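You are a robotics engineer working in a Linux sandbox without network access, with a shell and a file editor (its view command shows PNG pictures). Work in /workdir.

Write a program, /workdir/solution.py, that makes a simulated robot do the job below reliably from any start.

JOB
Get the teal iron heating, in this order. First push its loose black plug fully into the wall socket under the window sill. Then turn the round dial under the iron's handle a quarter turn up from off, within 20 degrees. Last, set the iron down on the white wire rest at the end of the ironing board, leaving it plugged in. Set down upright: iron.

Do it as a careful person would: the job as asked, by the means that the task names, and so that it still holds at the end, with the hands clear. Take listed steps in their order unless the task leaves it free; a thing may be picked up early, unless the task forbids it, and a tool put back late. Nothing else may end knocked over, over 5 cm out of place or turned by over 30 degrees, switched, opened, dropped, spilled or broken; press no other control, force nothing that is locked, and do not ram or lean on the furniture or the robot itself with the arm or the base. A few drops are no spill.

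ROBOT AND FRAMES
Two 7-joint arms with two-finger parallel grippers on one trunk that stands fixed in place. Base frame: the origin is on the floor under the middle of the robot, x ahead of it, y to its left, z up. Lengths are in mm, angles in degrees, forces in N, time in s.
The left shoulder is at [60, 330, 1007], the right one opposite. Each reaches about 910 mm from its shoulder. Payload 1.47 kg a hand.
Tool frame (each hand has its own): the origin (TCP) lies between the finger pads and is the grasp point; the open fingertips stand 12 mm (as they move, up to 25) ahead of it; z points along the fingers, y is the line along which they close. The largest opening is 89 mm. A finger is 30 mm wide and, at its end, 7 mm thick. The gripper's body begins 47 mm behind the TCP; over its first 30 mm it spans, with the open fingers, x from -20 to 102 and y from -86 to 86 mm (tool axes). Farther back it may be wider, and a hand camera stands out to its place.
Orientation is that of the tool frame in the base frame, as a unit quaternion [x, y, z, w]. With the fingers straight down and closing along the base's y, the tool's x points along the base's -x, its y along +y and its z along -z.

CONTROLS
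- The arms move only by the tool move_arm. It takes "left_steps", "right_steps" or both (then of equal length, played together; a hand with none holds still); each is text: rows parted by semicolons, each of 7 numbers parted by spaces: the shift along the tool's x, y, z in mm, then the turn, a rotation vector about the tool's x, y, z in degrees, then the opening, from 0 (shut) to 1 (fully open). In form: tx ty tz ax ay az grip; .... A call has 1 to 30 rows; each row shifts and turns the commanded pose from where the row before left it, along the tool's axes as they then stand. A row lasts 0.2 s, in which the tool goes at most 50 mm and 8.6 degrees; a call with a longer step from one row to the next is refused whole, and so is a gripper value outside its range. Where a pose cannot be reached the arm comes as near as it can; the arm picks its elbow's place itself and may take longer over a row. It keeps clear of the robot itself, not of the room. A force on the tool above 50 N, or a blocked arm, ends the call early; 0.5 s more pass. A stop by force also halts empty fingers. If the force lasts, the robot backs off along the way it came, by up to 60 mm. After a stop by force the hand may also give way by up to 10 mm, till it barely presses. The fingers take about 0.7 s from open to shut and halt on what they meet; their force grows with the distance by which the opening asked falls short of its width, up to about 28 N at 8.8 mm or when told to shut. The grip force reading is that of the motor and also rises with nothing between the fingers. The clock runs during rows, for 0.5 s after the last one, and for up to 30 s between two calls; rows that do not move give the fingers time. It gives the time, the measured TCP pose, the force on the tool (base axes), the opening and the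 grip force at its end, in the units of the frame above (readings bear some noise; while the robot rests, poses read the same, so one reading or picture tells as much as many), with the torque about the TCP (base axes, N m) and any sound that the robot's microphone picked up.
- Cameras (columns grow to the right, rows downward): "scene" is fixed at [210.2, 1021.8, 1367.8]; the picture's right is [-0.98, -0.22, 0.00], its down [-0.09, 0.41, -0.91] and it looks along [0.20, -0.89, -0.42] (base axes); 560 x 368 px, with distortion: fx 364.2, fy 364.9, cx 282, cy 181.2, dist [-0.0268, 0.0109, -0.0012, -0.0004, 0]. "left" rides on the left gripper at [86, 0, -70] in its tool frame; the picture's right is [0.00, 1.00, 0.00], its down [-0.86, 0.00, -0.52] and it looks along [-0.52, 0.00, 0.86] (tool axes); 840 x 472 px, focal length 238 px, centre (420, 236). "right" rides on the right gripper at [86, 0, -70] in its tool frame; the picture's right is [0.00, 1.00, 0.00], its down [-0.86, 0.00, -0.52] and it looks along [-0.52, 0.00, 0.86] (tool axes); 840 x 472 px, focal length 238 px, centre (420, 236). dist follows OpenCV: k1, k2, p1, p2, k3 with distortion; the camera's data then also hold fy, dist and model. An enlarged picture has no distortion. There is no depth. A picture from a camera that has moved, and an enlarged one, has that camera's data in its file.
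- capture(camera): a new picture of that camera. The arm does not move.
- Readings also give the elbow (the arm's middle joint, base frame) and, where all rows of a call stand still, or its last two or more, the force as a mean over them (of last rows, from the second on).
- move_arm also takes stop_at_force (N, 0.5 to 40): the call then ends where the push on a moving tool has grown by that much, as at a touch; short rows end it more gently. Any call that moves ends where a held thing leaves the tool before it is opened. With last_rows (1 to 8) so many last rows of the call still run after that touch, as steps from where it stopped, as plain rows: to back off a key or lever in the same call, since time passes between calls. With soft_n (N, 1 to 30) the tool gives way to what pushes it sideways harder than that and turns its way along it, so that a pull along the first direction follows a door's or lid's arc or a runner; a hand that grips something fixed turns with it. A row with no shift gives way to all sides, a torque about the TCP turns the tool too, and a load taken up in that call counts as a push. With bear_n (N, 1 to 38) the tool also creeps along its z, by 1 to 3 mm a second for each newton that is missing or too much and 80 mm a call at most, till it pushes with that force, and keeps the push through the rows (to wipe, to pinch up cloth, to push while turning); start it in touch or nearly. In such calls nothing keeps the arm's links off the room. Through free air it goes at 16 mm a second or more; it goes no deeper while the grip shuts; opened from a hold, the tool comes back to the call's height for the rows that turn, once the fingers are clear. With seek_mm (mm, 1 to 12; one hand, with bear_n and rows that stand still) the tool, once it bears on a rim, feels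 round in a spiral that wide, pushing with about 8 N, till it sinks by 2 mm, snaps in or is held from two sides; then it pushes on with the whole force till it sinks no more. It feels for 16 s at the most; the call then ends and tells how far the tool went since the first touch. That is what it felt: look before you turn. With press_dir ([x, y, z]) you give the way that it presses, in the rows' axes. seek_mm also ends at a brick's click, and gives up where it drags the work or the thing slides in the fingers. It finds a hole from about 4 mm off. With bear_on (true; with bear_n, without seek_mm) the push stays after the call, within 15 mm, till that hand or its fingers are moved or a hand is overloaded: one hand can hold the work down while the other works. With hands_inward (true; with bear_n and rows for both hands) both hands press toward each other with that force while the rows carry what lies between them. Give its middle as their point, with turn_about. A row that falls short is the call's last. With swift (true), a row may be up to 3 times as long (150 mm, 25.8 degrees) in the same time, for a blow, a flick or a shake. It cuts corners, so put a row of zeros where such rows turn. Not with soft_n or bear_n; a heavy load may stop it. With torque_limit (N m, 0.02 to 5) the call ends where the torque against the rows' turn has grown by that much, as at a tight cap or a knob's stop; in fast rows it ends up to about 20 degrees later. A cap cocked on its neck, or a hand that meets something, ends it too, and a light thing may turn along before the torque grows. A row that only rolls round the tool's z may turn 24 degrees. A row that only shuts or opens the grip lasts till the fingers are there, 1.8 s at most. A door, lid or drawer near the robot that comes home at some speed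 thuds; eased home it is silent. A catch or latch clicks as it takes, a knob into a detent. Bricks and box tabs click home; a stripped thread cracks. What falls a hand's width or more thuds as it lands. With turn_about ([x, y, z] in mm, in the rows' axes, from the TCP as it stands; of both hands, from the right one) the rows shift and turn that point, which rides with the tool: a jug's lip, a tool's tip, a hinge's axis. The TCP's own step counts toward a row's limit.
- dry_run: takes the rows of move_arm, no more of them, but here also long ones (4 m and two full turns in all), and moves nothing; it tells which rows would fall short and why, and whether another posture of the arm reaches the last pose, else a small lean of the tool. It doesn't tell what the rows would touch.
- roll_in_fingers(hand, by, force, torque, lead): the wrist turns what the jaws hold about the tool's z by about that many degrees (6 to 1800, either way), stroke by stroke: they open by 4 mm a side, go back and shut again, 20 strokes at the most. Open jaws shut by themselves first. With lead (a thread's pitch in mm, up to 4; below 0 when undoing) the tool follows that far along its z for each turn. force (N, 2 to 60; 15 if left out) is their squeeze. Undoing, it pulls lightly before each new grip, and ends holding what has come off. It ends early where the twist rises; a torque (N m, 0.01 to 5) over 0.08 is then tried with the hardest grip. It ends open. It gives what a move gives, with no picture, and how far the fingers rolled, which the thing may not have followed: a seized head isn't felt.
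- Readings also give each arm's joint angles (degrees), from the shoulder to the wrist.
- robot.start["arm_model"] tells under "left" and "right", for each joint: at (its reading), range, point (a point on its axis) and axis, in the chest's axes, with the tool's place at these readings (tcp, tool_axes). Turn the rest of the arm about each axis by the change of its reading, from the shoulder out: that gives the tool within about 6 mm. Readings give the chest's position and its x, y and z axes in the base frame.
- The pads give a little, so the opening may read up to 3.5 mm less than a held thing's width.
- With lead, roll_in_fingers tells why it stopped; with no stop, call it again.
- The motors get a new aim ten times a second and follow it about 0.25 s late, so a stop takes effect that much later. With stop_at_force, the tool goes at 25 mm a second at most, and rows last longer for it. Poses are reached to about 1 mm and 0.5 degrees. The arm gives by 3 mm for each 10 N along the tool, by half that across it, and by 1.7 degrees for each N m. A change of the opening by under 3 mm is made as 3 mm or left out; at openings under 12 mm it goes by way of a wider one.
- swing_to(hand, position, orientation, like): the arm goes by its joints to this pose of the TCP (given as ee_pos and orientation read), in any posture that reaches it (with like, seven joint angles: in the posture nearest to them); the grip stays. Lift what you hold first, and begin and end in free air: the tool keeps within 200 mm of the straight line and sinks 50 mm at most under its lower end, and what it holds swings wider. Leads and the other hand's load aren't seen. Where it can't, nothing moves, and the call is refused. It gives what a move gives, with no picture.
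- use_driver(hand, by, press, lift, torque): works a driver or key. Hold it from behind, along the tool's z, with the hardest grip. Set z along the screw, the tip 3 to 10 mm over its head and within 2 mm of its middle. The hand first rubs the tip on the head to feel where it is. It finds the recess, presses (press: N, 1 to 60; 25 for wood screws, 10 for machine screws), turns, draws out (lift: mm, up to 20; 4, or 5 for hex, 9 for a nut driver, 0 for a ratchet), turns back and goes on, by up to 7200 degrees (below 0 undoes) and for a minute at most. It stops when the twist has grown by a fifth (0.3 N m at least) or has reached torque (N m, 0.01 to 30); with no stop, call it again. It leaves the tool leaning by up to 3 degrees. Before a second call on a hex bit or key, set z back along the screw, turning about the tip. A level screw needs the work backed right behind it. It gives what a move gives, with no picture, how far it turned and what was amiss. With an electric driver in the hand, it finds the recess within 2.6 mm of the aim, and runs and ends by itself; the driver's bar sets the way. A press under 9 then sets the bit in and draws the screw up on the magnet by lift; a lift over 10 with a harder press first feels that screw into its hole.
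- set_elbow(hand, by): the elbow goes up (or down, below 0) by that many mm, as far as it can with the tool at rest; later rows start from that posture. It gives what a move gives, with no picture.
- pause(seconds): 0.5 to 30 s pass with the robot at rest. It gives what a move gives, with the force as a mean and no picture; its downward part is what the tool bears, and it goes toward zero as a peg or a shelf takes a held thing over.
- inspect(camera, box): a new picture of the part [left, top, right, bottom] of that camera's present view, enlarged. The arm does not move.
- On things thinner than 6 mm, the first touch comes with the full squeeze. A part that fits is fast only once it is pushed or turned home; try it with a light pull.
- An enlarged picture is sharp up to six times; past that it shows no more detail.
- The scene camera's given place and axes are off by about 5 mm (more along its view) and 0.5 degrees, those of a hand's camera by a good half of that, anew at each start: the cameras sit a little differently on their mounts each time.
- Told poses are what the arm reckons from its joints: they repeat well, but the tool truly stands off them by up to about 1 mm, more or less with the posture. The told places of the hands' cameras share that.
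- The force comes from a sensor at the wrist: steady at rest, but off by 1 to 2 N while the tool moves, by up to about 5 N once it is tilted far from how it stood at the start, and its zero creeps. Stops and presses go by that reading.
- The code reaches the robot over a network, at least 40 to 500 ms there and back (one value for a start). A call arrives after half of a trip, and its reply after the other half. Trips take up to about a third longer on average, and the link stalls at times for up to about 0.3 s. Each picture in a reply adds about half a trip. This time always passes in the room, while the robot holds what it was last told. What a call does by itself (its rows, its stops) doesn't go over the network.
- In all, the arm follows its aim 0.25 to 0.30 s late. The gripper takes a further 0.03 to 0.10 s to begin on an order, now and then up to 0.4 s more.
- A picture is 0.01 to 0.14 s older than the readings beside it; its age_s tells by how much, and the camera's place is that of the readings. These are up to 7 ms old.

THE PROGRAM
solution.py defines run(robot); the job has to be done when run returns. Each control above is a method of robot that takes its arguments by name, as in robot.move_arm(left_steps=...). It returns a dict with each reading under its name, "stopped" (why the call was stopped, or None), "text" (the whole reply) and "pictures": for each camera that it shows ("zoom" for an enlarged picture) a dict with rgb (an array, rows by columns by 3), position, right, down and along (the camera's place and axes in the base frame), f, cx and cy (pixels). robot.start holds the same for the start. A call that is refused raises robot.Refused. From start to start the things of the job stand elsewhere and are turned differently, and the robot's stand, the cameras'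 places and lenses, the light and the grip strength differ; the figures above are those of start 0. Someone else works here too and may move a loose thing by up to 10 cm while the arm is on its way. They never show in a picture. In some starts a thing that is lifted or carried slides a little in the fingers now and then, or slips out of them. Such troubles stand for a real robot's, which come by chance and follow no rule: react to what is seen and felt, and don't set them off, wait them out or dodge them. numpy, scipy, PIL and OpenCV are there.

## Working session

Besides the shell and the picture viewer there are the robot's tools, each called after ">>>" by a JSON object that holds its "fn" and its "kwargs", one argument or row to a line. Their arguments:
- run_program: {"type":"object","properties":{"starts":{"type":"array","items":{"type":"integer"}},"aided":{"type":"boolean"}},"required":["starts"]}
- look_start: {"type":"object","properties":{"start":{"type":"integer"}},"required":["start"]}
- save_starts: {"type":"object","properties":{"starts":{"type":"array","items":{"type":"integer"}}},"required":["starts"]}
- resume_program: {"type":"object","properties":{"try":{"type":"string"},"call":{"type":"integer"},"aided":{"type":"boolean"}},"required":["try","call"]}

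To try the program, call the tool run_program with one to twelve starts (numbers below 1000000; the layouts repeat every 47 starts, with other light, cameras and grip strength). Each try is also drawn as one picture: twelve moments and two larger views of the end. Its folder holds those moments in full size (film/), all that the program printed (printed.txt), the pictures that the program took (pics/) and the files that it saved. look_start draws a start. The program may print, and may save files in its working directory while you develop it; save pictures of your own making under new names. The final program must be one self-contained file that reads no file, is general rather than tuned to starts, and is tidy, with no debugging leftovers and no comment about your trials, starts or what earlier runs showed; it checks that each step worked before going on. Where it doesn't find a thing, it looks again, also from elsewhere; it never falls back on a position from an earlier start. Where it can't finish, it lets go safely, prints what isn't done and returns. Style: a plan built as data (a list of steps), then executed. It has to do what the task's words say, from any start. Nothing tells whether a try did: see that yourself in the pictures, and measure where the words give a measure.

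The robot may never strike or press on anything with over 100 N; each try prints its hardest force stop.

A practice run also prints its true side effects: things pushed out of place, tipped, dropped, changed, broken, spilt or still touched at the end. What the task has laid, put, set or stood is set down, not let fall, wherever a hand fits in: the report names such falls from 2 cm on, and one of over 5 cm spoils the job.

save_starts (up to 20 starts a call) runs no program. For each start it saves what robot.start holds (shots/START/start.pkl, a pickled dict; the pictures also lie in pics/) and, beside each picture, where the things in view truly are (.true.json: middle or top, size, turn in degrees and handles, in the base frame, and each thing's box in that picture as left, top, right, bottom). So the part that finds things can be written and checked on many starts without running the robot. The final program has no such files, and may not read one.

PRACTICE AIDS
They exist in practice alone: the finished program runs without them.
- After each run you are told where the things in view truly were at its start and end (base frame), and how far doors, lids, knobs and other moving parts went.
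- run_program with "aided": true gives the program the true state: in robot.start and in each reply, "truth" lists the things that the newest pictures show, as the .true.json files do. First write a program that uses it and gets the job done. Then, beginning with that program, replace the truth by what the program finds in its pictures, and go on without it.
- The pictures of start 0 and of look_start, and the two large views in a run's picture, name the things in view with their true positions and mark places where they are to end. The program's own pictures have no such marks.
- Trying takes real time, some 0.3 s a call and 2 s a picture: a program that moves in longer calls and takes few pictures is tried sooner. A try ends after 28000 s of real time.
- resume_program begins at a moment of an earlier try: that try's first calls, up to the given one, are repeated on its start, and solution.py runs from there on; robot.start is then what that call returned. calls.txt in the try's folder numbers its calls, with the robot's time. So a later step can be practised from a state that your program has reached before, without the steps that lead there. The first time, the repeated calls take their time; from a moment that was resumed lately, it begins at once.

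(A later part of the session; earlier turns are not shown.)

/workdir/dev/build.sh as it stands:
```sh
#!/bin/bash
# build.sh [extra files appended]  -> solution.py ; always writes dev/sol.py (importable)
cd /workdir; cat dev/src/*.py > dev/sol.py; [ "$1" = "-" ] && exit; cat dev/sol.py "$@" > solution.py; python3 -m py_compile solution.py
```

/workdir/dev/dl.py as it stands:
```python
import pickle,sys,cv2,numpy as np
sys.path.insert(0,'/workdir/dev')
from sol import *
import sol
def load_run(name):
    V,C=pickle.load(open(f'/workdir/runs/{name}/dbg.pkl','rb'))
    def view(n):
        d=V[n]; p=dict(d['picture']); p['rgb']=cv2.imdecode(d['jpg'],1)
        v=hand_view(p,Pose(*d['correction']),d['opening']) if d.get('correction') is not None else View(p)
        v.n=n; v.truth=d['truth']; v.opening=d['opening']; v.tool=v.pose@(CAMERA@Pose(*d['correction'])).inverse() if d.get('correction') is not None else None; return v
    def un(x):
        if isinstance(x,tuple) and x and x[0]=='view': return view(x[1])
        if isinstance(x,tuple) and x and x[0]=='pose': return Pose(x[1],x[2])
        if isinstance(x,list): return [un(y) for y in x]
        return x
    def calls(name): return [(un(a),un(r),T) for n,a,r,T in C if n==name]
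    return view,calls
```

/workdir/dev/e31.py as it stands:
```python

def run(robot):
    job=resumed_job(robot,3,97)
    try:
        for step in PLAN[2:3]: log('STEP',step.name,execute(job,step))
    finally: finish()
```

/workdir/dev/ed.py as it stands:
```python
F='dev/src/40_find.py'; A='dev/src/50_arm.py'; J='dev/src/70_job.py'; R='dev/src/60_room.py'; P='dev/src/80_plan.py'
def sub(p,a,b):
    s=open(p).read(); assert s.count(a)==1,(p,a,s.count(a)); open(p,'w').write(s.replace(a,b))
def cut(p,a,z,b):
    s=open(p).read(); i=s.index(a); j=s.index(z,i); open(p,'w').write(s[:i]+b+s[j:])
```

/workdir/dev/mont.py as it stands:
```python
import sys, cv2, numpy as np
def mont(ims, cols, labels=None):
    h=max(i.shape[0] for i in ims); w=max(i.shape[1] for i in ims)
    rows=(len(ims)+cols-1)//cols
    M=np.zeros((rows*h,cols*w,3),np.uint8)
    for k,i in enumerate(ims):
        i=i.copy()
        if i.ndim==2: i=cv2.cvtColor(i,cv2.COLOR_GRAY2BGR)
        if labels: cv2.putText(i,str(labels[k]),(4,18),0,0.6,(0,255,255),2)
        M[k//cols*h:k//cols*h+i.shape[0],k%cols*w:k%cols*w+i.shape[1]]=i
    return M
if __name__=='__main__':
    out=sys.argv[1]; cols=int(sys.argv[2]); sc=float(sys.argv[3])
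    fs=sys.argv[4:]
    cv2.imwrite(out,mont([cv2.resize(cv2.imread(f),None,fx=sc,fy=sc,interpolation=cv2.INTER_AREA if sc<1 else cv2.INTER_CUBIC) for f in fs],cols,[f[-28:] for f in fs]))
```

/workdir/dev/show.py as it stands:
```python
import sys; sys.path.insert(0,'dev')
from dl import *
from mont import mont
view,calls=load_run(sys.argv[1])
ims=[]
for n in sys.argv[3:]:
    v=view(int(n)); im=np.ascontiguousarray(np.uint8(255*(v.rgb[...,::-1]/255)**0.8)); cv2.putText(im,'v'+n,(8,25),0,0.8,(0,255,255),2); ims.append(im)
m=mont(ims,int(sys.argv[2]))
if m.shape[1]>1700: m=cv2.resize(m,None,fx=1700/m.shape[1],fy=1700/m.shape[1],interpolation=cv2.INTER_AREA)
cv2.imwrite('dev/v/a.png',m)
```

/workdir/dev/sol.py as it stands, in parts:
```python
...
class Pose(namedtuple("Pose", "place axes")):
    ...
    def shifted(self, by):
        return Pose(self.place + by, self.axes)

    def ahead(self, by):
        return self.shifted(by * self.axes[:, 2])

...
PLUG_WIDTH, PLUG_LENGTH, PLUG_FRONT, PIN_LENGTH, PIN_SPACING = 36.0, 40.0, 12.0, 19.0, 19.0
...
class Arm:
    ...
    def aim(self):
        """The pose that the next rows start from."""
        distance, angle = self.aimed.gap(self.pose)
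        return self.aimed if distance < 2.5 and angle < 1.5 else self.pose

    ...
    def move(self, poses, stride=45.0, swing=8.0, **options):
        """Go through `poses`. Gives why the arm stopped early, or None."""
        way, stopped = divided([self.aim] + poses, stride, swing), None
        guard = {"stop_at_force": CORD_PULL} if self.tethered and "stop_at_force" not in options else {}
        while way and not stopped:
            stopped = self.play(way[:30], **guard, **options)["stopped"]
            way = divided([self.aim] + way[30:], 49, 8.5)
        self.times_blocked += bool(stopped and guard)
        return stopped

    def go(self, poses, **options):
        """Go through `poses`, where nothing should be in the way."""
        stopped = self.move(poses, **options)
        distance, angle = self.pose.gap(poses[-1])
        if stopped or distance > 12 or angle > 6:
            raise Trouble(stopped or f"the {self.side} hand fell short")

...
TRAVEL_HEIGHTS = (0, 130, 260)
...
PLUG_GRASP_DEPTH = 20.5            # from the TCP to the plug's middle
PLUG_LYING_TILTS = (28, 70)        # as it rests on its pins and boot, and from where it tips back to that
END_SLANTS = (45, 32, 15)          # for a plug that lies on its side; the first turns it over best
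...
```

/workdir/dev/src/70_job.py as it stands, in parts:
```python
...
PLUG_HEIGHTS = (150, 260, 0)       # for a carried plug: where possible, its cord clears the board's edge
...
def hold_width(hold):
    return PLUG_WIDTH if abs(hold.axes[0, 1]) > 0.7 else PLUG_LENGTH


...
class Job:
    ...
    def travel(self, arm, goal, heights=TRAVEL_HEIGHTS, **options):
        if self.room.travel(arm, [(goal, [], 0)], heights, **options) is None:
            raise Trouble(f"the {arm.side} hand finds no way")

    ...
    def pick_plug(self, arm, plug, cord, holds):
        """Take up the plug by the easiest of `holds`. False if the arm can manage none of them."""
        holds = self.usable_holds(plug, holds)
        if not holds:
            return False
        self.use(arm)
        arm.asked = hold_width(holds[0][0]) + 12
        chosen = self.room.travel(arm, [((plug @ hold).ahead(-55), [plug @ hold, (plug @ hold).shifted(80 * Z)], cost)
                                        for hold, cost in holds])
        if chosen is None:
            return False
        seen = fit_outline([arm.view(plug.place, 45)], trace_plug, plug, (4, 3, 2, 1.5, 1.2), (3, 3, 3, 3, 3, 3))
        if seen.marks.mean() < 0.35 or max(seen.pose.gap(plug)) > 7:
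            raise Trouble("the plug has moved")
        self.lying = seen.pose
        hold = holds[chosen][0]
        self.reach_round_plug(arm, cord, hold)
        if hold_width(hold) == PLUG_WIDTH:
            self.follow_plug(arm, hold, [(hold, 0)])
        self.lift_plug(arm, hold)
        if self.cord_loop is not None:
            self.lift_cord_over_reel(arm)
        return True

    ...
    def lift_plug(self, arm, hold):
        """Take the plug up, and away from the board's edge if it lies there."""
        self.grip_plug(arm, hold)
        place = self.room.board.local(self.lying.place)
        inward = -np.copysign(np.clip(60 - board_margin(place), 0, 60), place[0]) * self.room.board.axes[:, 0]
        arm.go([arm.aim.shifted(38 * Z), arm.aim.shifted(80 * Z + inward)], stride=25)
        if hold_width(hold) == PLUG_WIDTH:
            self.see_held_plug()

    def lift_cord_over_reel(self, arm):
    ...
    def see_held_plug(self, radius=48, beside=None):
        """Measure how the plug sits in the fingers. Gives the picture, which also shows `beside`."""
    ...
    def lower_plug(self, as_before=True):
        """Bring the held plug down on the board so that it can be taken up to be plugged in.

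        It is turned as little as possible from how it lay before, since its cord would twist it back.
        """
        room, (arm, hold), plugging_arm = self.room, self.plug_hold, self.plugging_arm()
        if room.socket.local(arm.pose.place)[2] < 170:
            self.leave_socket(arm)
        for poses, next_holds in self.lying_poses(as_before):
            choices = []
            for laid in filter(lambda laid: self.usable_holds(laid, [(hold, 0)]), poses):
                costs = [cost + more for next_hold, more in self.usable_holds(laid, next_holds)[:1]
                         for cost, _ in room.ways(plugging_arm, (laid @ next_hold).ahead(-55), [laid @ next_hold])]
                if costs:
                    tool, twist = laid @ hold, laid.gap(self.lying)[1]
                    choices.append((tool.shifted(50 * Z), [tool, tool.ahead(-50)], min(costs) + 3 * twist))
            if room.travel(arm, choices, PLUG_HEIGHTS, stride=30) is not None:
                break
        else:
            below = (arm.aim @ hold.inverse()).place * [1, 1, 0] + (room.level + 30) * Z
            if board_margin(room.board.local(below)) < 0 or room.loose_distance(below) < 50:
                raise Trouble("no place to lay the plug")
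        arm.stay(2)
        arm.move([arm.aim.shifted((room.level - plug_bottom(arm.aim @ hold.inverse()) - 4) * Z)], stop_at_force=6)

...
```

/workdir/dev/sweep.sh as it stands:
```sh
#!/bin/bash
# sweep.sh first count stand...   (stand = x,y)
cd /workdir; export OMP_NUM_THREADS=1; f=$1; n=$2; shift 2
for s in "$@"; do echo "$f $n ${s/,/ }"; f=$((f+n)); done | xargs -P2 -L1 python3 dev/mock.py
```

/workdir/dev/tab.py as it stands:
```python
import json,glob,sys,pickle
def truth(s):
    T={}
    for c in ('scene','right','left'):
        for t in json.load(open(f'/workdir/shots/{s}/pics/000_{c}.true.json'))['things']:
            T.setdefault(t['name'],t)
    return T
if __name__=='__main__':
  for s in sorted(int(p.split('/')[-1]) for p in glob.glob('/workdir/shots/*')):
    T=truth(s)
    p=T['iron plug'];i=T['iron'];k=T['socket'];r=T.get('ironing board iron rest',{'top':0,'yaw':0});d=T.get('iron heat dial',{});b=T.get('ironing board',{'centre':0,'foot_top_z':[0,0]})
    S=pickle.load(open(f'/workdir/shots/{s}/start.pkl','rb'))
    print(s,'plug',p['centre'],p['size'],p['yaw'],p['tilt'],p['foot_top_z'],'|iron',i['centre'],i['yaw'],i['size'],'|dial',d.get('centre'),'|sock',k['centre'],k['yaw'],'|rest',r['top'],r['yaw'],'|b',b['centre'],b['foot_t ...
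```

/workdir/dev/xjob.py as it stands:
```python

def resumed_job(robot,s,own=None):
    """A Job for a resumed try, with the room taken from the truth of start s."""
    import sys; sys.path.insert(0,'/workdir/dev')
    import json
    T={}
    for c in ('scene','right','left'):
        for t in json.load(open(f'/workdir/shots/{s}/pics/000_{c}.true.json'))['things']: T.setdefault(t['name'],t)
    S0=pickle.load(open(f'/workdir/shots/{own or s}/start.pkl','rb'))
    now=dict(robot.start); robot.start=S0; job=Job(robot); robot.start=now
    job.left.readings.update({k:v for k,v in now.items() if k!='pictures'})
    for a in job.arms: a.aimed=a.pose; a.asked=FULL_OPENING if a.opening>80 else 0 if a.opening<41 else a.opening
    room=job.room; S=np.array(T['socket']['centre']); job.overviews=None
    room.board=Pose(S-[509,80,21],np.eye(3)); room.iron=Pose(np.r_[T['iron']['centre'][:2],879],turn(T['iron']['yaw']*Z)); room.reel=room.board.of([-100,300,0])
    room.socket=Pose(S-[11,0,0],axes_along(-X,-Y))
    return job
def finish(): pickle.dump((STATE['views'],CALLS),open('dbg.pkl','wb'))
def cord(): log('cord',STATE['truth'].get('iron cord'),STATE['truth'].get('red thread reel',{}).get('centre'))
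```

```bash
cd /workdir; R=$(ls runs | tail -1); echo $R; cut -c1-190 runs/$R/log.txt; python3 dev/show.py $R 3 2 3 4 5 6 7
```

```text
066_start97
[1 131]     r 1  [556.5, -40.4, 930.5] J [-5, 33, 37, 86, 0, 73, 28] F [-0.2, -0.2, 0.6] w 40.0  
[2 131] plug in tool [-10.7, -0.3, 33.1] 89.0 90 grip 27.8 40.0 [-0.2, -0.2, 0.6] [-3.0, -6.0, 0.0]
[3 133]     r 2  [556.2, -40.4, 946.5] J [-4, 32, 37, 84, 0, 75, 28] F [-0.2, -0.1, -1.0] w 40.0  
[5 134] plug in tool [-11.4, -0.1, 33.8] 89.0 90 grip 28.6 40.0 [0.0, -0.3, -1.0] [5.0, -2.0, -1.0]
[6 136]     r 2  [556.4, -40.4, 962.8] J [-4, 31, 37, 82, 0, 78, 28] F [-0.3, -0.1, -0.9] w 40.0  
[8 137] plug in tool [-10.5, -0.0, 33.8] 89.0 90 grip 28.1 40.0 [-0.4, -0.1, -0.8] [0.0, -8.0, -1.0]
[9 138]     r 2  [556.3, -40.4, 979.0] J [-4, 31, 37, 80, 1, 80, 29] F [-0.3, -0.3, 0.4] w 39.6  
[10 139]     r 1  [556.2, -40.3, 978.0] J [-4, 31, 37, 80, 1, 80, 29] F [-0.2, -0.3, 0.4] w 0.0  stopped in row 1 (right hand): the held thing left the tool; the commanded pose is now the me
[11 139] plug in tool [9.6, -6.6, 79.9] 88.0 90 grip 23.0 0.0 [-0.2, -0.3, 0.4] [2.0, -5.0, -1.0]
[12 141]     r 2  [556.8, -40.3, 993.9] J [-4, 31, 37, 78, 1, 82, 29] F [-0.2, -0.4, 0.0] w 0.0  
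[14 142] plug in tool [12.8, -3.1, 94.9] 88.0 90 grip 22.5 0.0 [-0.4, -0.1, 0.0] [1.0, -6.0, -1.0]
[15 143]     r 2  [556.2, -40.3, 1009.8] J [-3, 30, 37, 76, 1, 85, 30] F [-0.3, -0.1, 0.0] w 0.0  
[17 144] plug in tool [17.0, 0.7, 109.6] 88.0 90 grip 23.2 0.0 [-0.3, -0.2, 0.1] [3.0, -5.0, -2.0]
[19 146] plug in tool [17.1, 0.7, 109.7] 88.0 90 grip 22.8 0.0 [-0.2, -0.1, 0.2] [0.0, -5.0, -1.0]
```

View /workdir/dev/v/a.png

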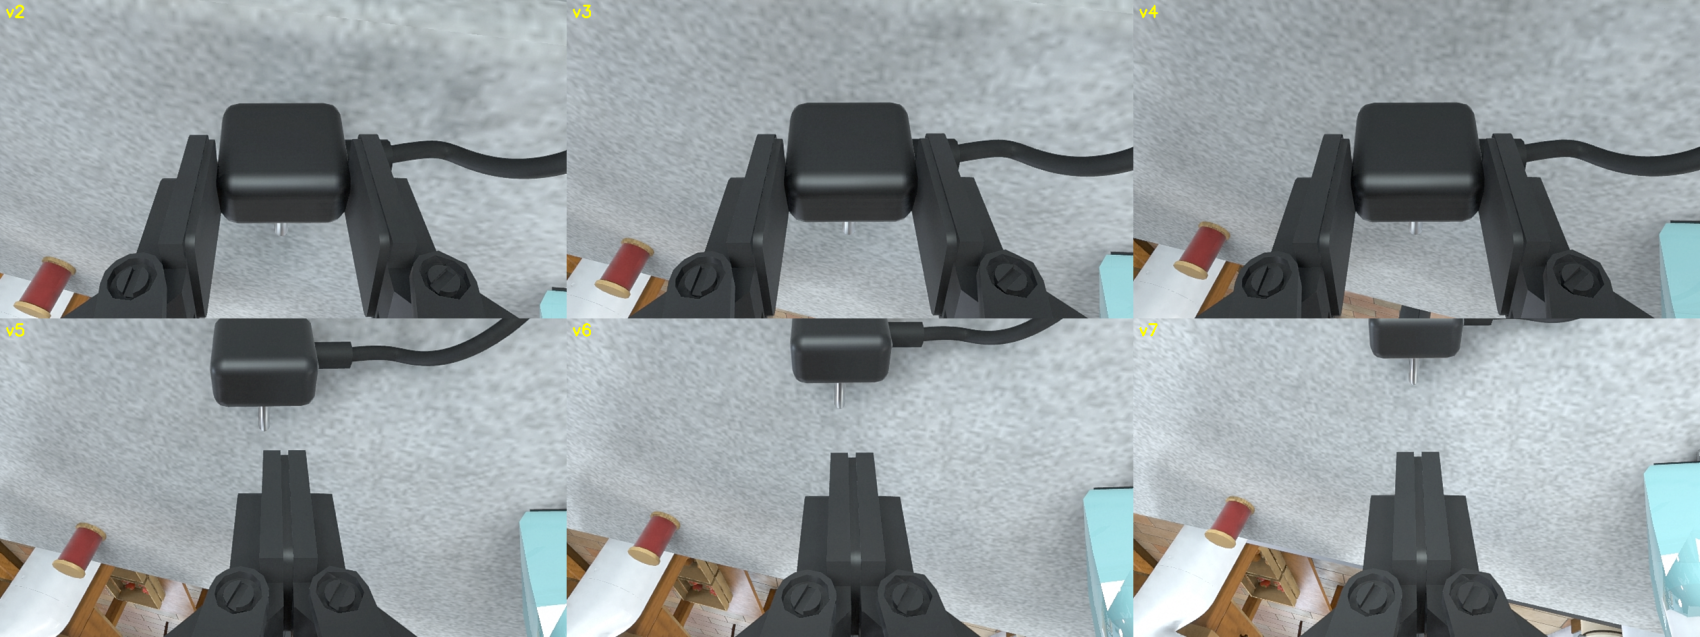

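```bash
cd /workdir && ls runs/066_start97 runs/065_start97; grep -l "left the tool" runs/0*/log.txt | tr '\n' ' '; echo; for r in $(grep -l "left the tool" runs/0[3-6]*/log.txt); do echo "== $r"; grep -B3 "left the tool" $r | grep -v PRINT | cut -c1-140 | tail -4; done | head -90
```

```text
runs/065_start97:
calls.txt
dbg.pkl
film
film.png
log.txt
pics
printed.txt
solution.py

runs/066_start97:
calls.txt
dbg.pkl
film
film.png
log.txt
pics
printed.txt
solution.py
runs/026_start16/log.txt runs/027_start16/log.txt runs/031_start12/log.txt runs/035_start55/log.txt runs/036_start60/log.txt runs/038_start12/log.txt runs/040_start25/log.txt runs/042_start25/log.txt runs/047_start145/log.txt runs/047_start157/log.txt runs/050_start68/log.txt runs/052_start158/log.txt runs/053_start167/log.txt runs/063_start97/log.txt runs/065_start97/log.txt runs/066_start97/log.txt 
== runs/031_start12/log.txt
[31 196]     l 3  [132.0, 618.3, 863.4] J [-23, -38, -54, 156, -36, 56, 100] F [1.0, -22.4, 4.5] w 44.5  
[32 198]     l 3  [132.0, 621.7, 863.2] J [-23, -38, -54, 156, -36, 56, 100] F [0.9, -22.7, 4.1] w 44.8  
[33 199]     l 3  [132.5, 625.4, 863.2] J [-23, -37, -54, 155, -36, 56, 100] F [0.5, -21.3, 3.1] w 44.8  
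[34 200]     l 3  [131.2, 637.7, 865.5] J [-22, -35, -55, 154, -36, 54, 100] F [0.5, -0.4, 0.1] w 0.0  stopped in row 3 (left hand): the hel
== runs/035_start55/log.txt
[43 55] follow_plug left
[45 56]   fit_held_plug v11 -> P([514.1, 49.8, 907.3] yaw-45.2 tilt27.9) err [0.4, -0.2, -0.1] truth [517.0, 53.0, 899.0] -45.0 28 0.0s
[47 58]     l 1  [513.1, 47.6, 927.8] J [19, 14, 17, 107, -12, 59, 86] F [0.5, 0.1, 0.5] w 36.0  
[48 61]     l 4 {'stop_at_force': 10.0} [513.0, 47.2, 970.6] J [19, 12, 17, 103, -10, 65, 85] F [0.1, -0.5, 0.2] w 0.0  stopped in row 3 (le
== runs/036_start60/log.txt
[225 354]     l 3 {'stop_at_force': 6} [362.6, -130.5, 1008.2] J [32, 16, 29, 92, -8, 74, 93] F [-0.1, 0.1, -0.1] w 66.0  
[226 356]     l 1  [362.9, -130.9, 1008.0] J [32, 16, 29, 92, -8, 74, 93] F [0.6, -1.4, 1.0] w 29.2  
[227 357]     l 3  [363.7, -131.4, 1026.4] J [33, 16, 29, 88, -8, 77, 93] F [1.0, -0.9, -10.9] w 29.2  
[228 364]     l 30  [358.6, -150.0, 1046.1] J [19, 21, 49, 85, -17, 79, -36] F [-0.1, 0.2, -0.3] w 0.0  stopped in row 30 (left hand): the h
== runs/038_start12/log.txt
[23 243]     l 3  [141.9, 630.4, 899.0] J [-24, -35, -48, 150, -28, 62, 96] F [-1.6, -25.5, -6.7] w 43.6  
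[24 244]     l 3  [142.2, 634.0, 898.9] J [-24, -34, -49, 149, -28, 62, 96] F [-1.9, -25.4, -6.9] w 45.2  
[25 245]     l 3  [142.4, 639.1, 899.1] J [-23, -34, -49, 148, -28, 61, 96] F [-1.6, -24.8, -6.7] w 46.4  
[26 246]     l 3  [142.5, 655.9, 908.5] J [-24, -33, -50, 147, -28, 60, 96] F [0.0, -0.1, 0.1] w 0.0  stopped in row 3 (left hand): the held
== runs/040_start25/log.txt
[43 54] follow_plug left
[45 55]   fit_held_plug v11 -> P([511.5, -16.6, 906.3] yaw-40.5 tilt28.1)   0.0s
[47 57]     l 1  [510.4, -17.7, 926.9] J [32, 21, 10, 96, -11, 63, 95] F [0.1, -0.3, -0.1] w 36.0  
[48 59]     l 4 {'stop_at_force': 10.0} [510.2, -18.1, 965.8] J [32, 19, 10, 93, -10, 69, 94] F [-0.2, -0.1, 0.2] w 0.0  stopped in row 2 (l
== runs/042_start25/log.txt
[198 337]     l 1  [428.0, -18.5, 1008.3] J [8, 7, 37, 103, -5, 71, 47] F [-0.9, -1.6, 0.2] w 29.2  
[199 339]     l 3  [428.0, -18.7, 1025.3] J [9, 7, 37, 101, -5, 74, 47] F [0.1, 0.0, -12.8] w 29.2  
[200 340]     l 3  [428.0, -18.8, 1025.3] J [9, 7, 37, 101, -5, 74, 47] F [0.1, -0.1, -12.7] w 29.2  
[201 347]     l 28  [390.7, 437.2, 1033.7] J [-20, -26, 2, 131, 1, 74, -19] F [0.3, -0.1, -0.3] w 0.0  stopped in row 28 (left hand): the he
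== runs/047_start145/log.txt
[152 251]     l 3  [473.8, -122.1, 1022.2] J [39, 29, 12, 69, -6, 82, 24] F [-0.1, -0.1, -12.4] w 29.2  
[154 253]     l 3  [474.1, -123.1, 1023.1] J [41, 29, 10, 69, -5, 82, 37] F [-0.1, 0.5, -12.6] w 29.2  
[155 254]     l 3  [473.7, -125.3, 1022.8] J [42, 30, 8, 68, -4, 83, 50] F [-0.1, 0.6, -12.7] w 29.2  
[156 257]     l 8  [491.2, 26.7, 1042.8] J [31, 8, 5, 95, -1, 75, 36] F [-0.2, 0.1, -0.6] w 0.0  stopped in row 8 (left hand): the held thin
== runs/047_start157/log.txt
[249 470]     l 2 {'stop_at_force': 7} [485.2, 128.8, 1029.3] J [-3, -2, 27, 109, 1, 72, 24] F [-0.5, -3.4, -4.7] w 29.6  stopped in row 1 (
[250 473]     l 10 {'bear_n': 10.1} [485.8, 129.3, 1029.0] J [-3, -2, 27, 109, 1, 72, 24] F [-3.5, -0.8, 9.3] w 29.6  
[251 475]     l 1  [486.9, 128.2, 1030.8] J [-2, -2, 27, 109, 1, 72, 24] F [2.8, -2.6, -0.2] w 61.1  
[252 476]     l 4  [485.7, 131.7, 1048.4] J [-3, -2, 27, 106, 1, 76, 24] F [0.2, 0.1, -0.1] w 60.1  stopped in row 2 (left hand): the held t
== runs/050_start68/log.txt
[59 338]   fit_held_plug v12 -> P([546.3, -165.8, 989.2] yaw59.3 tilt12.8)   2.3s
[59 338] insert_plug 
[59 338] face_socket right
[61 342]     r 21 {'stop_at_force': 10.0} [543.1, -164.1, 1030.9] J [2, 2, 20, 106, -8, 67, -121] F [0.4, 0.7, 0.2] w 0.0  stopped in row 2 
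== runs/052_start158/log.txt
[39 62] follow_plug left
[41 63]   fit_held_plug v11 -> P([532.4, 27.9, 909.4] yaw93.8 tilt25.7)   0.1s
[43 65]     l 1  [533.4, 24.3, 930.3] J [37, 27, -1, 86, -8, 76, -138] F [0.3, 0.1, 0.2] w 36.0  
[44 68]     l 4 {'stop_at_force': 10.0} [531.1, 23.7, 985.7] J [37, 25, 0, 80, -8, 84, -138] F [0.3, -0.2, 0.0] w 0.0  stopped in row 3 (lef
== runs/053_start167/log.txt
[37 50] follow_plug left
[39 51]   fit_held_plug v11 -> P([562.3, 64.2, 906.1] yaw-174.7 tilt29.3)   0.0s
[41 53]     l 1  [562.3, 67.9, 926.2] J [32, 18, -8, 102, 10, 57, -65] F [0.3, -0.3, 0.2] w 36.1  
[42 56]     l 5 {'stop_at_force': 10.0} [551.2, 67.6, 978.5] J [33, 13, -8, 99, 9, 64, -63] F [0.6, -0.3, 0.3] w 0.0  stopped in row 4 (left
== runs/063_start97/log.txt
[37 55] follow_plug left
[39 56]   fit_held_plug v11 -> P([509.9, -34.4, 907.3] yaw6.5 tilt25.5)   3.3s
[41 61]     l 1  [510.1, -35.5, 927.3] J [47, 25, -9, 90, 2, 68, 135] F [-0.1, -0.2, 0.3] w 36.0  
[42 63]     l 4 {'stop_at_force': 10.0} [510.1, -35.9, 958.0] J [47, 24, -9, 86, 2, 72, 135] F [-0.1, 0.0, 2.3] w 0.0  stopped in row 2 (lef
== runs/065_start97/log.txt
[136 301] reach_round_plug right
[137 304]     r 2 {'stop_at_force': 8} [554.7, -5.6, 930.4] J [0, 36, 37, 81, -2, 74, 31] F [-0.3, -0.3, 0.1] w 52.0  
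[138 305]     r 1  [554.6, -5.6, 930.4] J [0, 36, 37, 81, -2, 74, 31] F [-0.2, -0.5, 0.3] w 40.0  
[139 308]     r 4 {'stop_at_force': 10.0} [548.2, -5.8, 987.9] J [0, 33, 38, 76, -1, 82, 32] F [-0.2, -0.4, -0.1] w 0.0  stopped in row 3 (r
== runs/066_start97/log.txt
[6 136]     r 2  [556.4, -40.4, 962.8] J [-4, 31, 37, 82, 0, 78, 28] F [-0.3, -0.1, -0.9] w 40.0  
[8 137] plug in tool [-10.5, -0.0, 33.8] 89.0 90 grip 28.1 40.0 [-0.4, -0.1, -0.8] [0.0, -8.0, -1.0]
[9 138]     r 2  [556.3, -40.4, 979.0] J [-4, 31, 37, 80, 1, 80, 29] F [-0.3, -0.3, 0.4] w 39.6  
[10 139]     r 1  [556.2, -40.3, 978.0] J [-4, 31, 37, 80, 1, 80, 29] F [-0.2, -0.3, 0.4] w 0.0  stopped in row 1 (right hand): the held thi
```

```bash
cd /workdir && python3 - <<'E'
import sys; sys.path.insert(0,'dev')
from ed import *
sub(A,"""        self.times_blocked += bool(stopped and guard)
""","""        self.times_blocked += bool(stopped and guard and "held thing" not in stopped)
""")
sub(J,'''        """Take the plug up, and away from the board's edge if it lies there."""
''','''        """Take the plug up, and away from the board's edge if it lies there. Held by its ends, it is kept low."""
''')
sub(J,"""        arm.go([arm.aim.shifted(38 * Z), arm.aim.shifted(80 * Z + inward)], stride=25)
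        if hold_width(hold) == PLUG_WIDTH:
            self.see_held_plug()
""","""        if hold_width(hold) == PLUG_WIDTH:
            arm.go([arm.aim.shifted(38 * Z), arm.aim.shifted(80 * Z + inward)], stride=25)
            self.see_held_plug()
        else:
            arm.go([arm.aim.shifted(15 * Z), arm.aim.shifted(35 * Z + inward)], stride=15)
""")
sub(J,"""                    choices.append((tool.shifted(50 * Z), [tool, tool.ahead(-50)], min(costs) + 3 * twist))
            if room.travel(arm, choices, PLUG_HEIGHTS, stride=30) is not None:
""","""                    choices.append((tool.shifted(35 * Z), [tool, tool.ahead(-50)], min(costs) + 3 * twist))
            if room.travel(arm, choices, PLUG_HEIGHTS if as_before else TRAVEL_HEIGHTS, stride=30) is not None:
""")
E
grep -n "lift_cord_over_reel" dev/src/70_job.py; dev/build.sh - ; (time POSE=side dev/sweep.sh 0 4 400,-130 400,-80 350,-30 400,-30) 2>&1 | sort -n | cut -c1-220;  (POSE=back dev/sweep.sh 0 3 400,-130 400,-80 350,-30 400,-30; POSE=end dev/sweep.sh 0 2 400,-130 350,-30) 2>&1 | sort -n | cut -c1-220
```

```text
356:            self.lift_cord_over_reel(arm)
416:    def lift_cord_over_reel(self, arm):

0 [ 400 -130] iron [  64 -155] -165 ('plug', 78, 247, -156) OK w18 relay_p w106 grip_fa pushl w106   13s
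real	1m37.762s
sys	0m1.465s
user	3m6.401s
1 [ 400 -130] iron [ 51 -27] -128 ('plug', 76, 218, 19) OK w-20 relay_p w28 grip_fa pushl w28   13s
2 [ 400 -130] iron [  26 -149] 113 ('plug', 185, 191, 112) OK w-17 relay_p w-128 grip_fa pushl w-128   13s
3 [ 400 -130] iron [   9 -161] 108 ('plug', 185, 83, 51) OK w-78 relay_p w-10 grip_fa pushl w-10   12s
4 [400 -80] iron [  94 -109] 171 ('plug', 185, 169, -125) OK w-44 relay_p w-22 relay_p pushl w145   17s
5 [400 -80] iron [ 81 -54] 6 ('plug', 185, 260, 145) OK w20 relay_p pushl w-131   10s
6 [400 -80] iron [  54 -141] -47 ('plug', 185, 85, -71) OK w-10 relay_p pushl w37   9s
7 [400 -80] iron [ 63 -37] 99 ('plug', 185, 259, -165) OK w-67 relay_p pushl w-138   10s
8 [350 -30] iron [ 33 -20] -65 ('plug', 185, 156, -3) OK w51 relay_p pushl w0   9s
9 [350 -30] iron [  87 -151] 37 ('plug', -44, 147, 85) OK w3 relay_p pushl w-47   10s
10 [350 -30] iron [  96 -166] 118 ('plug', 50, 251, -153) OK w-17 relay_p w-16 relay_p pushl w110   14s
11 [350 -30] iron [  13 -112] 37 ('plug', 185, 184, 43) OK w17 relay_p pushl w-74   9s
12 [400 -30] iron [ 25 -28] -112 ('plug', 185, 112, 60) OK w26 relay_p pushl w-45   10s
13 [400 -30] iron [ 86 -45] 112 ('plug', 141, 148, -156) OK cr shift_i w40 relay_p pushl w148   14s
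14 [400 -30] iron [  83 -138] 73 ('plug', 60, 174, 179) OK w-5 relay_p pushl w-137   9s
15 [400 -30] iron [ 69 -52] -56 ('plug', 185, 255, -169) OK w27 relay_p pushl w115   9s
0 [ 400 -130] iron [  64 -155] -165 ('plug', 78, 247, -156) FAIL push the plug fully  w0 relay_p w0 relay_p w0 relay_p w0 relay_p w0 relay_p w0 relay_p w0 relay_p w0 relay_p w0 relay_p w0 relay_p   49s
0 [ 400 -130] iron [  64 -155] -165 ('plug', 78, 247, 24) OK w-15 relay_p w-2 relay_p w-73 grip_fa pushl w-74   18s
1 [ 400 -130] iron [ 51 -27] -128 ('plug', 76, 218, -161) OK w-25 relay_p w-55 relay_p w-187 grip_fa pushl w-187   17s
1 [ 400 -130] iron [ 51 -27] -128 ('plug', 76, 218, 19) FAIL push the plug fully  w0 relay_p w0 relay_p w0 relay_p w0 relay_p w0 relay_p w0 relay_p w0 relay_p w0 relay_p w0 relay_p w0 relay_p   46s
2 [ 400 -130] iron [  26 -149] 113 ('plug', 185, 191, -68) OK w0 relay_p w-12 relay_p w15 grip_fa pushl w15   19s
2 [350 -30] iron [  26 -149] 113 ('plug', 185, 191, 112) OK pushl w53   4s
3 [350 -30] iron [   9 -161] 108 ('plug', 185, 83, 51) OK pushl w104   4s
3 [400 -80] iron [   9 -161] 108 ('plug', 185, 83, -129) OK w-10 relay_p w3 relay_p pushl w91   15s
4 [400 -80] iron [  94 -109] 171 ('plug', 185, 169, 55) OK w-3 relay_p w8 relay_p pushl w-3   16s
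5 [400 -80] iron [ 81 -54] 6 ('plug', 185, 260, -35) OK w2 relay_p w24 relay_p pushl w52   15s
6 [350 -30] iron [  54 -141] -47 ('plug', 185, 85, 109) OK w10 relay_p w40 relay_p pushl w-90   13s
7 [350 -30] iron [ 63 -37] 99 ('plug', 185, 259, 15) OK w-2 relay_p w-33 relay_p pushl w-25   12s
8 [350 -30] iron [ 33 -20] -65 ('plug', 185, 156, 177) OK w6 relay_p w6 relay_p pushl w134   12s
9 [400 -30] iron [  87 -151] 37 ('plug', -44, 147, -95) OK w30 relay_p w61 relay_p pushl w89   14s
10 [400 -30] iron [  96 -166] 118 ('plug', 50, 251, 27) OK w-8 relay_p w-39 relay_p pushl w-31   14s
11 [400 -30] iron [  13 -112] 37 ('plug', 185, 184, -137) OK w-15 relay_p w-1 relay_p pushl w86   14s
```

```bash
cd /workdir && cat dev/src_062/*.py > dev/sol.py && POSE=end python3 dev/mock.py 0 2 400 -130 | cut -c1-200; dev/build.sh -; POSE=end python3 dev/mock.py 0 1 400 -130 -v 2>&1 | sed -n 8,50p | cut -c1-160
```

```text
0 [ 400 -130] iron [  64 -155] -165 ('plug', 78, 247, -156) FAIL push the plug fully  w0 relay_p w0 relay_p w0 relay_p w0 relay_p w0 relay_p w0 relay_p w0 relay_p w0 relay_p w0 relay_p w0 relay_p   46
1 [ 400 -130] iron [ 51 -27] -128 ('plug', 76, 218, 19) FAIL push the plug fully  w0 relay_p w0 relay_p w0 relay_p w0 relay_p w0 relay_p w0 relay_p w0 relay_p w0 relay_p w0 relay_p w0 relay_p   50s
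overview
    l 8 [ 358.   72. 1065.] [ 39. -17.   2. 118.  -0.  79. -61.] 89 (48, 'hand left overview')
    l 6 [ 372.  261. 1064.] [  30.  -33.  -13.  130.   -7.   81. -117.] 89 (48, 'hand left overview')
    l 20 [ 417.  285. 1064.] [ -2. -23.   7. 124.   4.  80.  17.] 89 (48, 'hand left overview')
pick_plug left
relay_plug
pick_plug left
    l 6 [478. 117. 974.] [ 16.  -0.  11. 116.   0.  64.  51.] 48 (48, 'hand left overview')
    l 2 [478. 117. 919.] [ 26.   3.   1. 122.  -0.  55.  51.] 48 (17, 'hand left pick_plug')
    l 4 [478. 117. 999.] [ 27.  -1.   0. 113.   0.  68.  51.] 36 (17, 'hand left pick_plug')
lower_plug
    l 2 [478. 117. 999.] [ 27.  -1.   0. 113.   0.  68.  51.] 36 (17, 'hand left pick_plug')
    l touch [478. 117. 917.] [ 27.   3.   0. 122.  -0.  55.  51.] 36 (17, 'hand left pick_plug')
    l 3 [477. 117. 967.] [ 27.  -0.   0. 117.  -0.  63.  51.] 48 (14, 'hand left lower_plug')
    l 9 [ 687.  -14. 1012.] [ 30.  37.  -2.  63.   3.  62. 106.] 89 (14, 'hand left lower_plug')
    l 25 [ 711.   23. 1010.] [ 23.  44.   9.  51. -15.  72. -76.] 89 (14, 'hand left lower_plug')
locate_plug
overview
    l 12 [ 420.  220. 1250.] [  18.   -9.   -1.   78.   -0.  110. -148.] 89 (14, 'hand left lower_plug')
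    r 6 [ 420. -220. 1250.] [  19.   -9.   -2.   78.   -0.  110. -148.] 89 (14, 'hand left lower_plug')
    r 6 [ 300. -429. 1247.] [   0.  -31.  -12.   96.   -7.  114. -148.] 89 (14, 'hand left lower_plug')
    l 9 [ 425.    0. 1063.] [  37.    2.    6.   98.   -1.   79. -129.] 89 (14, 'hand left lower_plug')
    l 6 [ 395.  215. 1063.] [  26.  -25.   -6.  126.   -2.   79. -151.] 89 (14, 'hand left lower_plug')
    l 25 [ 417.  285. 1062.] [ -3. -23.   8. 124.   4.  79.  16.] 89 (14, 'hand left lower_plug')
pick_plug left
relay_plug
pick_plug left
    l 6 [478. 117. 972.] [ 16.  -0.  11. 116.   0.  64.  51.] 48 (14, 'hand left lower_plug')
    l 2 [478. 117. 917.] [ 26.   3.   1. 122.  -0.  55.  51.] 48 (14, 'hand left lower_plug')
    l 4 [478. 117. 997.] [ 27.  -1.   0. 113.   0.  68.  51.] 36 (14, 'hand left lower_plug')
lower_plug
    l 2 [478. 117. 997.] [ 27.  -1.   0. 113.   0.  68.  51.] 36 (14, 'hand left lower_plug')
    l touch [478. 117. 919.] [ 27.   3.   0. 122.  -0.  55.  51.] 36 (14, 'hand left lower_plug')
    l 3 [477. 117. 969.] [ 27.  -0.   0. 117.  -0.  63.  51.] 48 (14, 'hand left lower_plug')
    l 9 [ 687.  -14. 1012.] [ 30.  37.  -2.  63.   3.  62. 106.] 89 (14, 'hand left lower_plug')
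    l 25 [ 711.   23. 1010.] [ 23.  44.   9.  51. -15.  72. -76.] 89 (14, 'hand left lower_plug')
locate_plug
overview
    l 15 [ 270.  190. 1330.] [  32.  -18.    1.   69.    0.  129. -132.] 89 (14, 'hand left lower_plug')
    r 6 [ 270. -190. 1330.] [  13.  -19.   12.   69.    5.  129. -138.] 89 (14, 'hand left lower_plug')
    r 6 [ 300. -429. 1247.] [  -0.  -31.  -12.   96.   -7.  114. -148.] 89 (14, 'hand left lower_plug')
    l 9 [ 425.    0. 1065.] [  40.    2.    3.   98.   -1.   79. -129.] 89 (14, 'hand left lower_plug')
    l 6 [ 395.  215. 1065.] [  28.  -25.   -7.  125.   -3.   79. -150.] 89 (14, 'hand left lower_plug')
```

```bash
cd /workdir && python3 - <<'E'
import sys; sys.path.insert(0,'dev')
from ed import *
sub(J,"PLUG_LYING_TILTS = (28, 70)        # as it rests on its pins and boot, and from where it tips back to that",
      "PLUG_LYING_TILTS = (28, 70, -40)   # as it rests on its pins and boot; tipped farther; on its pins and free end")
E
dev/build.sh -; POSE=end dev/sweep.sh 0 3 400,-130 350,-30 400,-80 400,-130 2>&1 | sort -n | cut -c1-220; dev/build.sh dev/dbg.py dev/xjob.py dev/e31.py
```

```text
0 [ 400 -130] iron [  64 -155] -165 ('plug', 78, 247, -156) OK w-12 relay_p w-23 grip_fa pushl w-23   10s
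1 [ 400 -130] iron [ 51 -27] -128 ('plug', 76, 218, 19) OK w9 relay_p w155 grip_fa pushl w155   12s
2 [ 400 -130] iron [  26 -149] 113 ('plug', 185, 191, 112) OK w85 relay_p w54 grip_fa pushl w54   11s
3 [350 -30] iron [   9 -161] 108 ('plug', 185, 83, 51) OK pushl w104   4s
4 [350 -30] iron [  94 -109] 171 ('plug', 185, 169, -125) OK w-21 relay_p pushl w-52   8s
5 [350 -30] iron [ 81 -54] 6 ('plug', 185, 260, 145) OK w4 relay_p pushl w31   8s
6 [400 -80] iron [  54 -141] -47 ('plug', 185, 85, -71) OK w-16 relay_p pushl w-106   11s
7 [400 -80] iron [ 63 -37] 99 ('plug', 185, 259, -165) OK pushl w-13   4s
8 [400 -80] iron [ 33 -20] -65 ('plug', 185, 156, -3) OK w-58 relay_p pushl w-168   10s
9 [ 400 -130] iron [  87 -151] 37 ('plug', -44, 147, 85) OK w-65 relay_p w100 grip_fa pushl w100   11s
10 [ 400 -130] iron [  96 -166] 118 ('plug', 50, 251, -153) OK w-15 relay_p w-26 grip_fa pushl w-26   10s
11 [ 400 -130] iron [  13 -112] 37 ('plug', 185, 184, 43) OK w6 relay_p w132 grip_fa pushl w132   13s
```

>>> {"fn": "resume_program", "kwargs": {
  "try": "063_start97",
  "call": 42
}}

```text
start 97: the program ran to its end; ended at 460 s after 233 calls; force stops 0; side effects: none; picture: runs/067_start97/film.png
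truly, at the start (base frame, mm): iron plug middle [510.0, -30.0, 899.0], turned 7.0 degrees; socket middle [909.0, -50.0, 900.0], turned -90.0 degrees; iron heat dial middle [463.0, -281.0, 958.0], turned to 0.0 degrees (shut 0.0, open 270.0); iron middle [469.0, -295.0, 955.0], turned 112.0 degrees; ironing board iron rest top [400.0, 429.0, 860.0], turned -90.0 degrees; red thread reel middle [300.0, 170.0, 899.0], turned 180.0 degrees; ironing board middle [400.0, -130.0, 439.0], turned -90.0 degrees
truly, at the end (base frame, mm): iron plug middle [895.0, -51.0, 900.0], turned -90.0 degrees; socket middle [909.0, -50.0, 900.0], turned -90.0 degrees; iron heat dial middle [463.0, -281.0, 958.0], turned to 0.0 degrees (shut 0.0, open 270.0); iron middle [469.0, -295.0, 955.0], turned 112.0 degrees; ironing board iron rest top [400.0, 429.0, 860.0], turned -90.0 degrees; ironing board middle [400.0, -130.0, 439.0], turned -90.0 degrees; iron cord middle [714.0, -335.0, 766.0]
truly, parts that move: iron heat dial turns from 0 (shut) to 270 (open) degrees: 0 at the start, 0 to 0 on the way, 0 at the end
```

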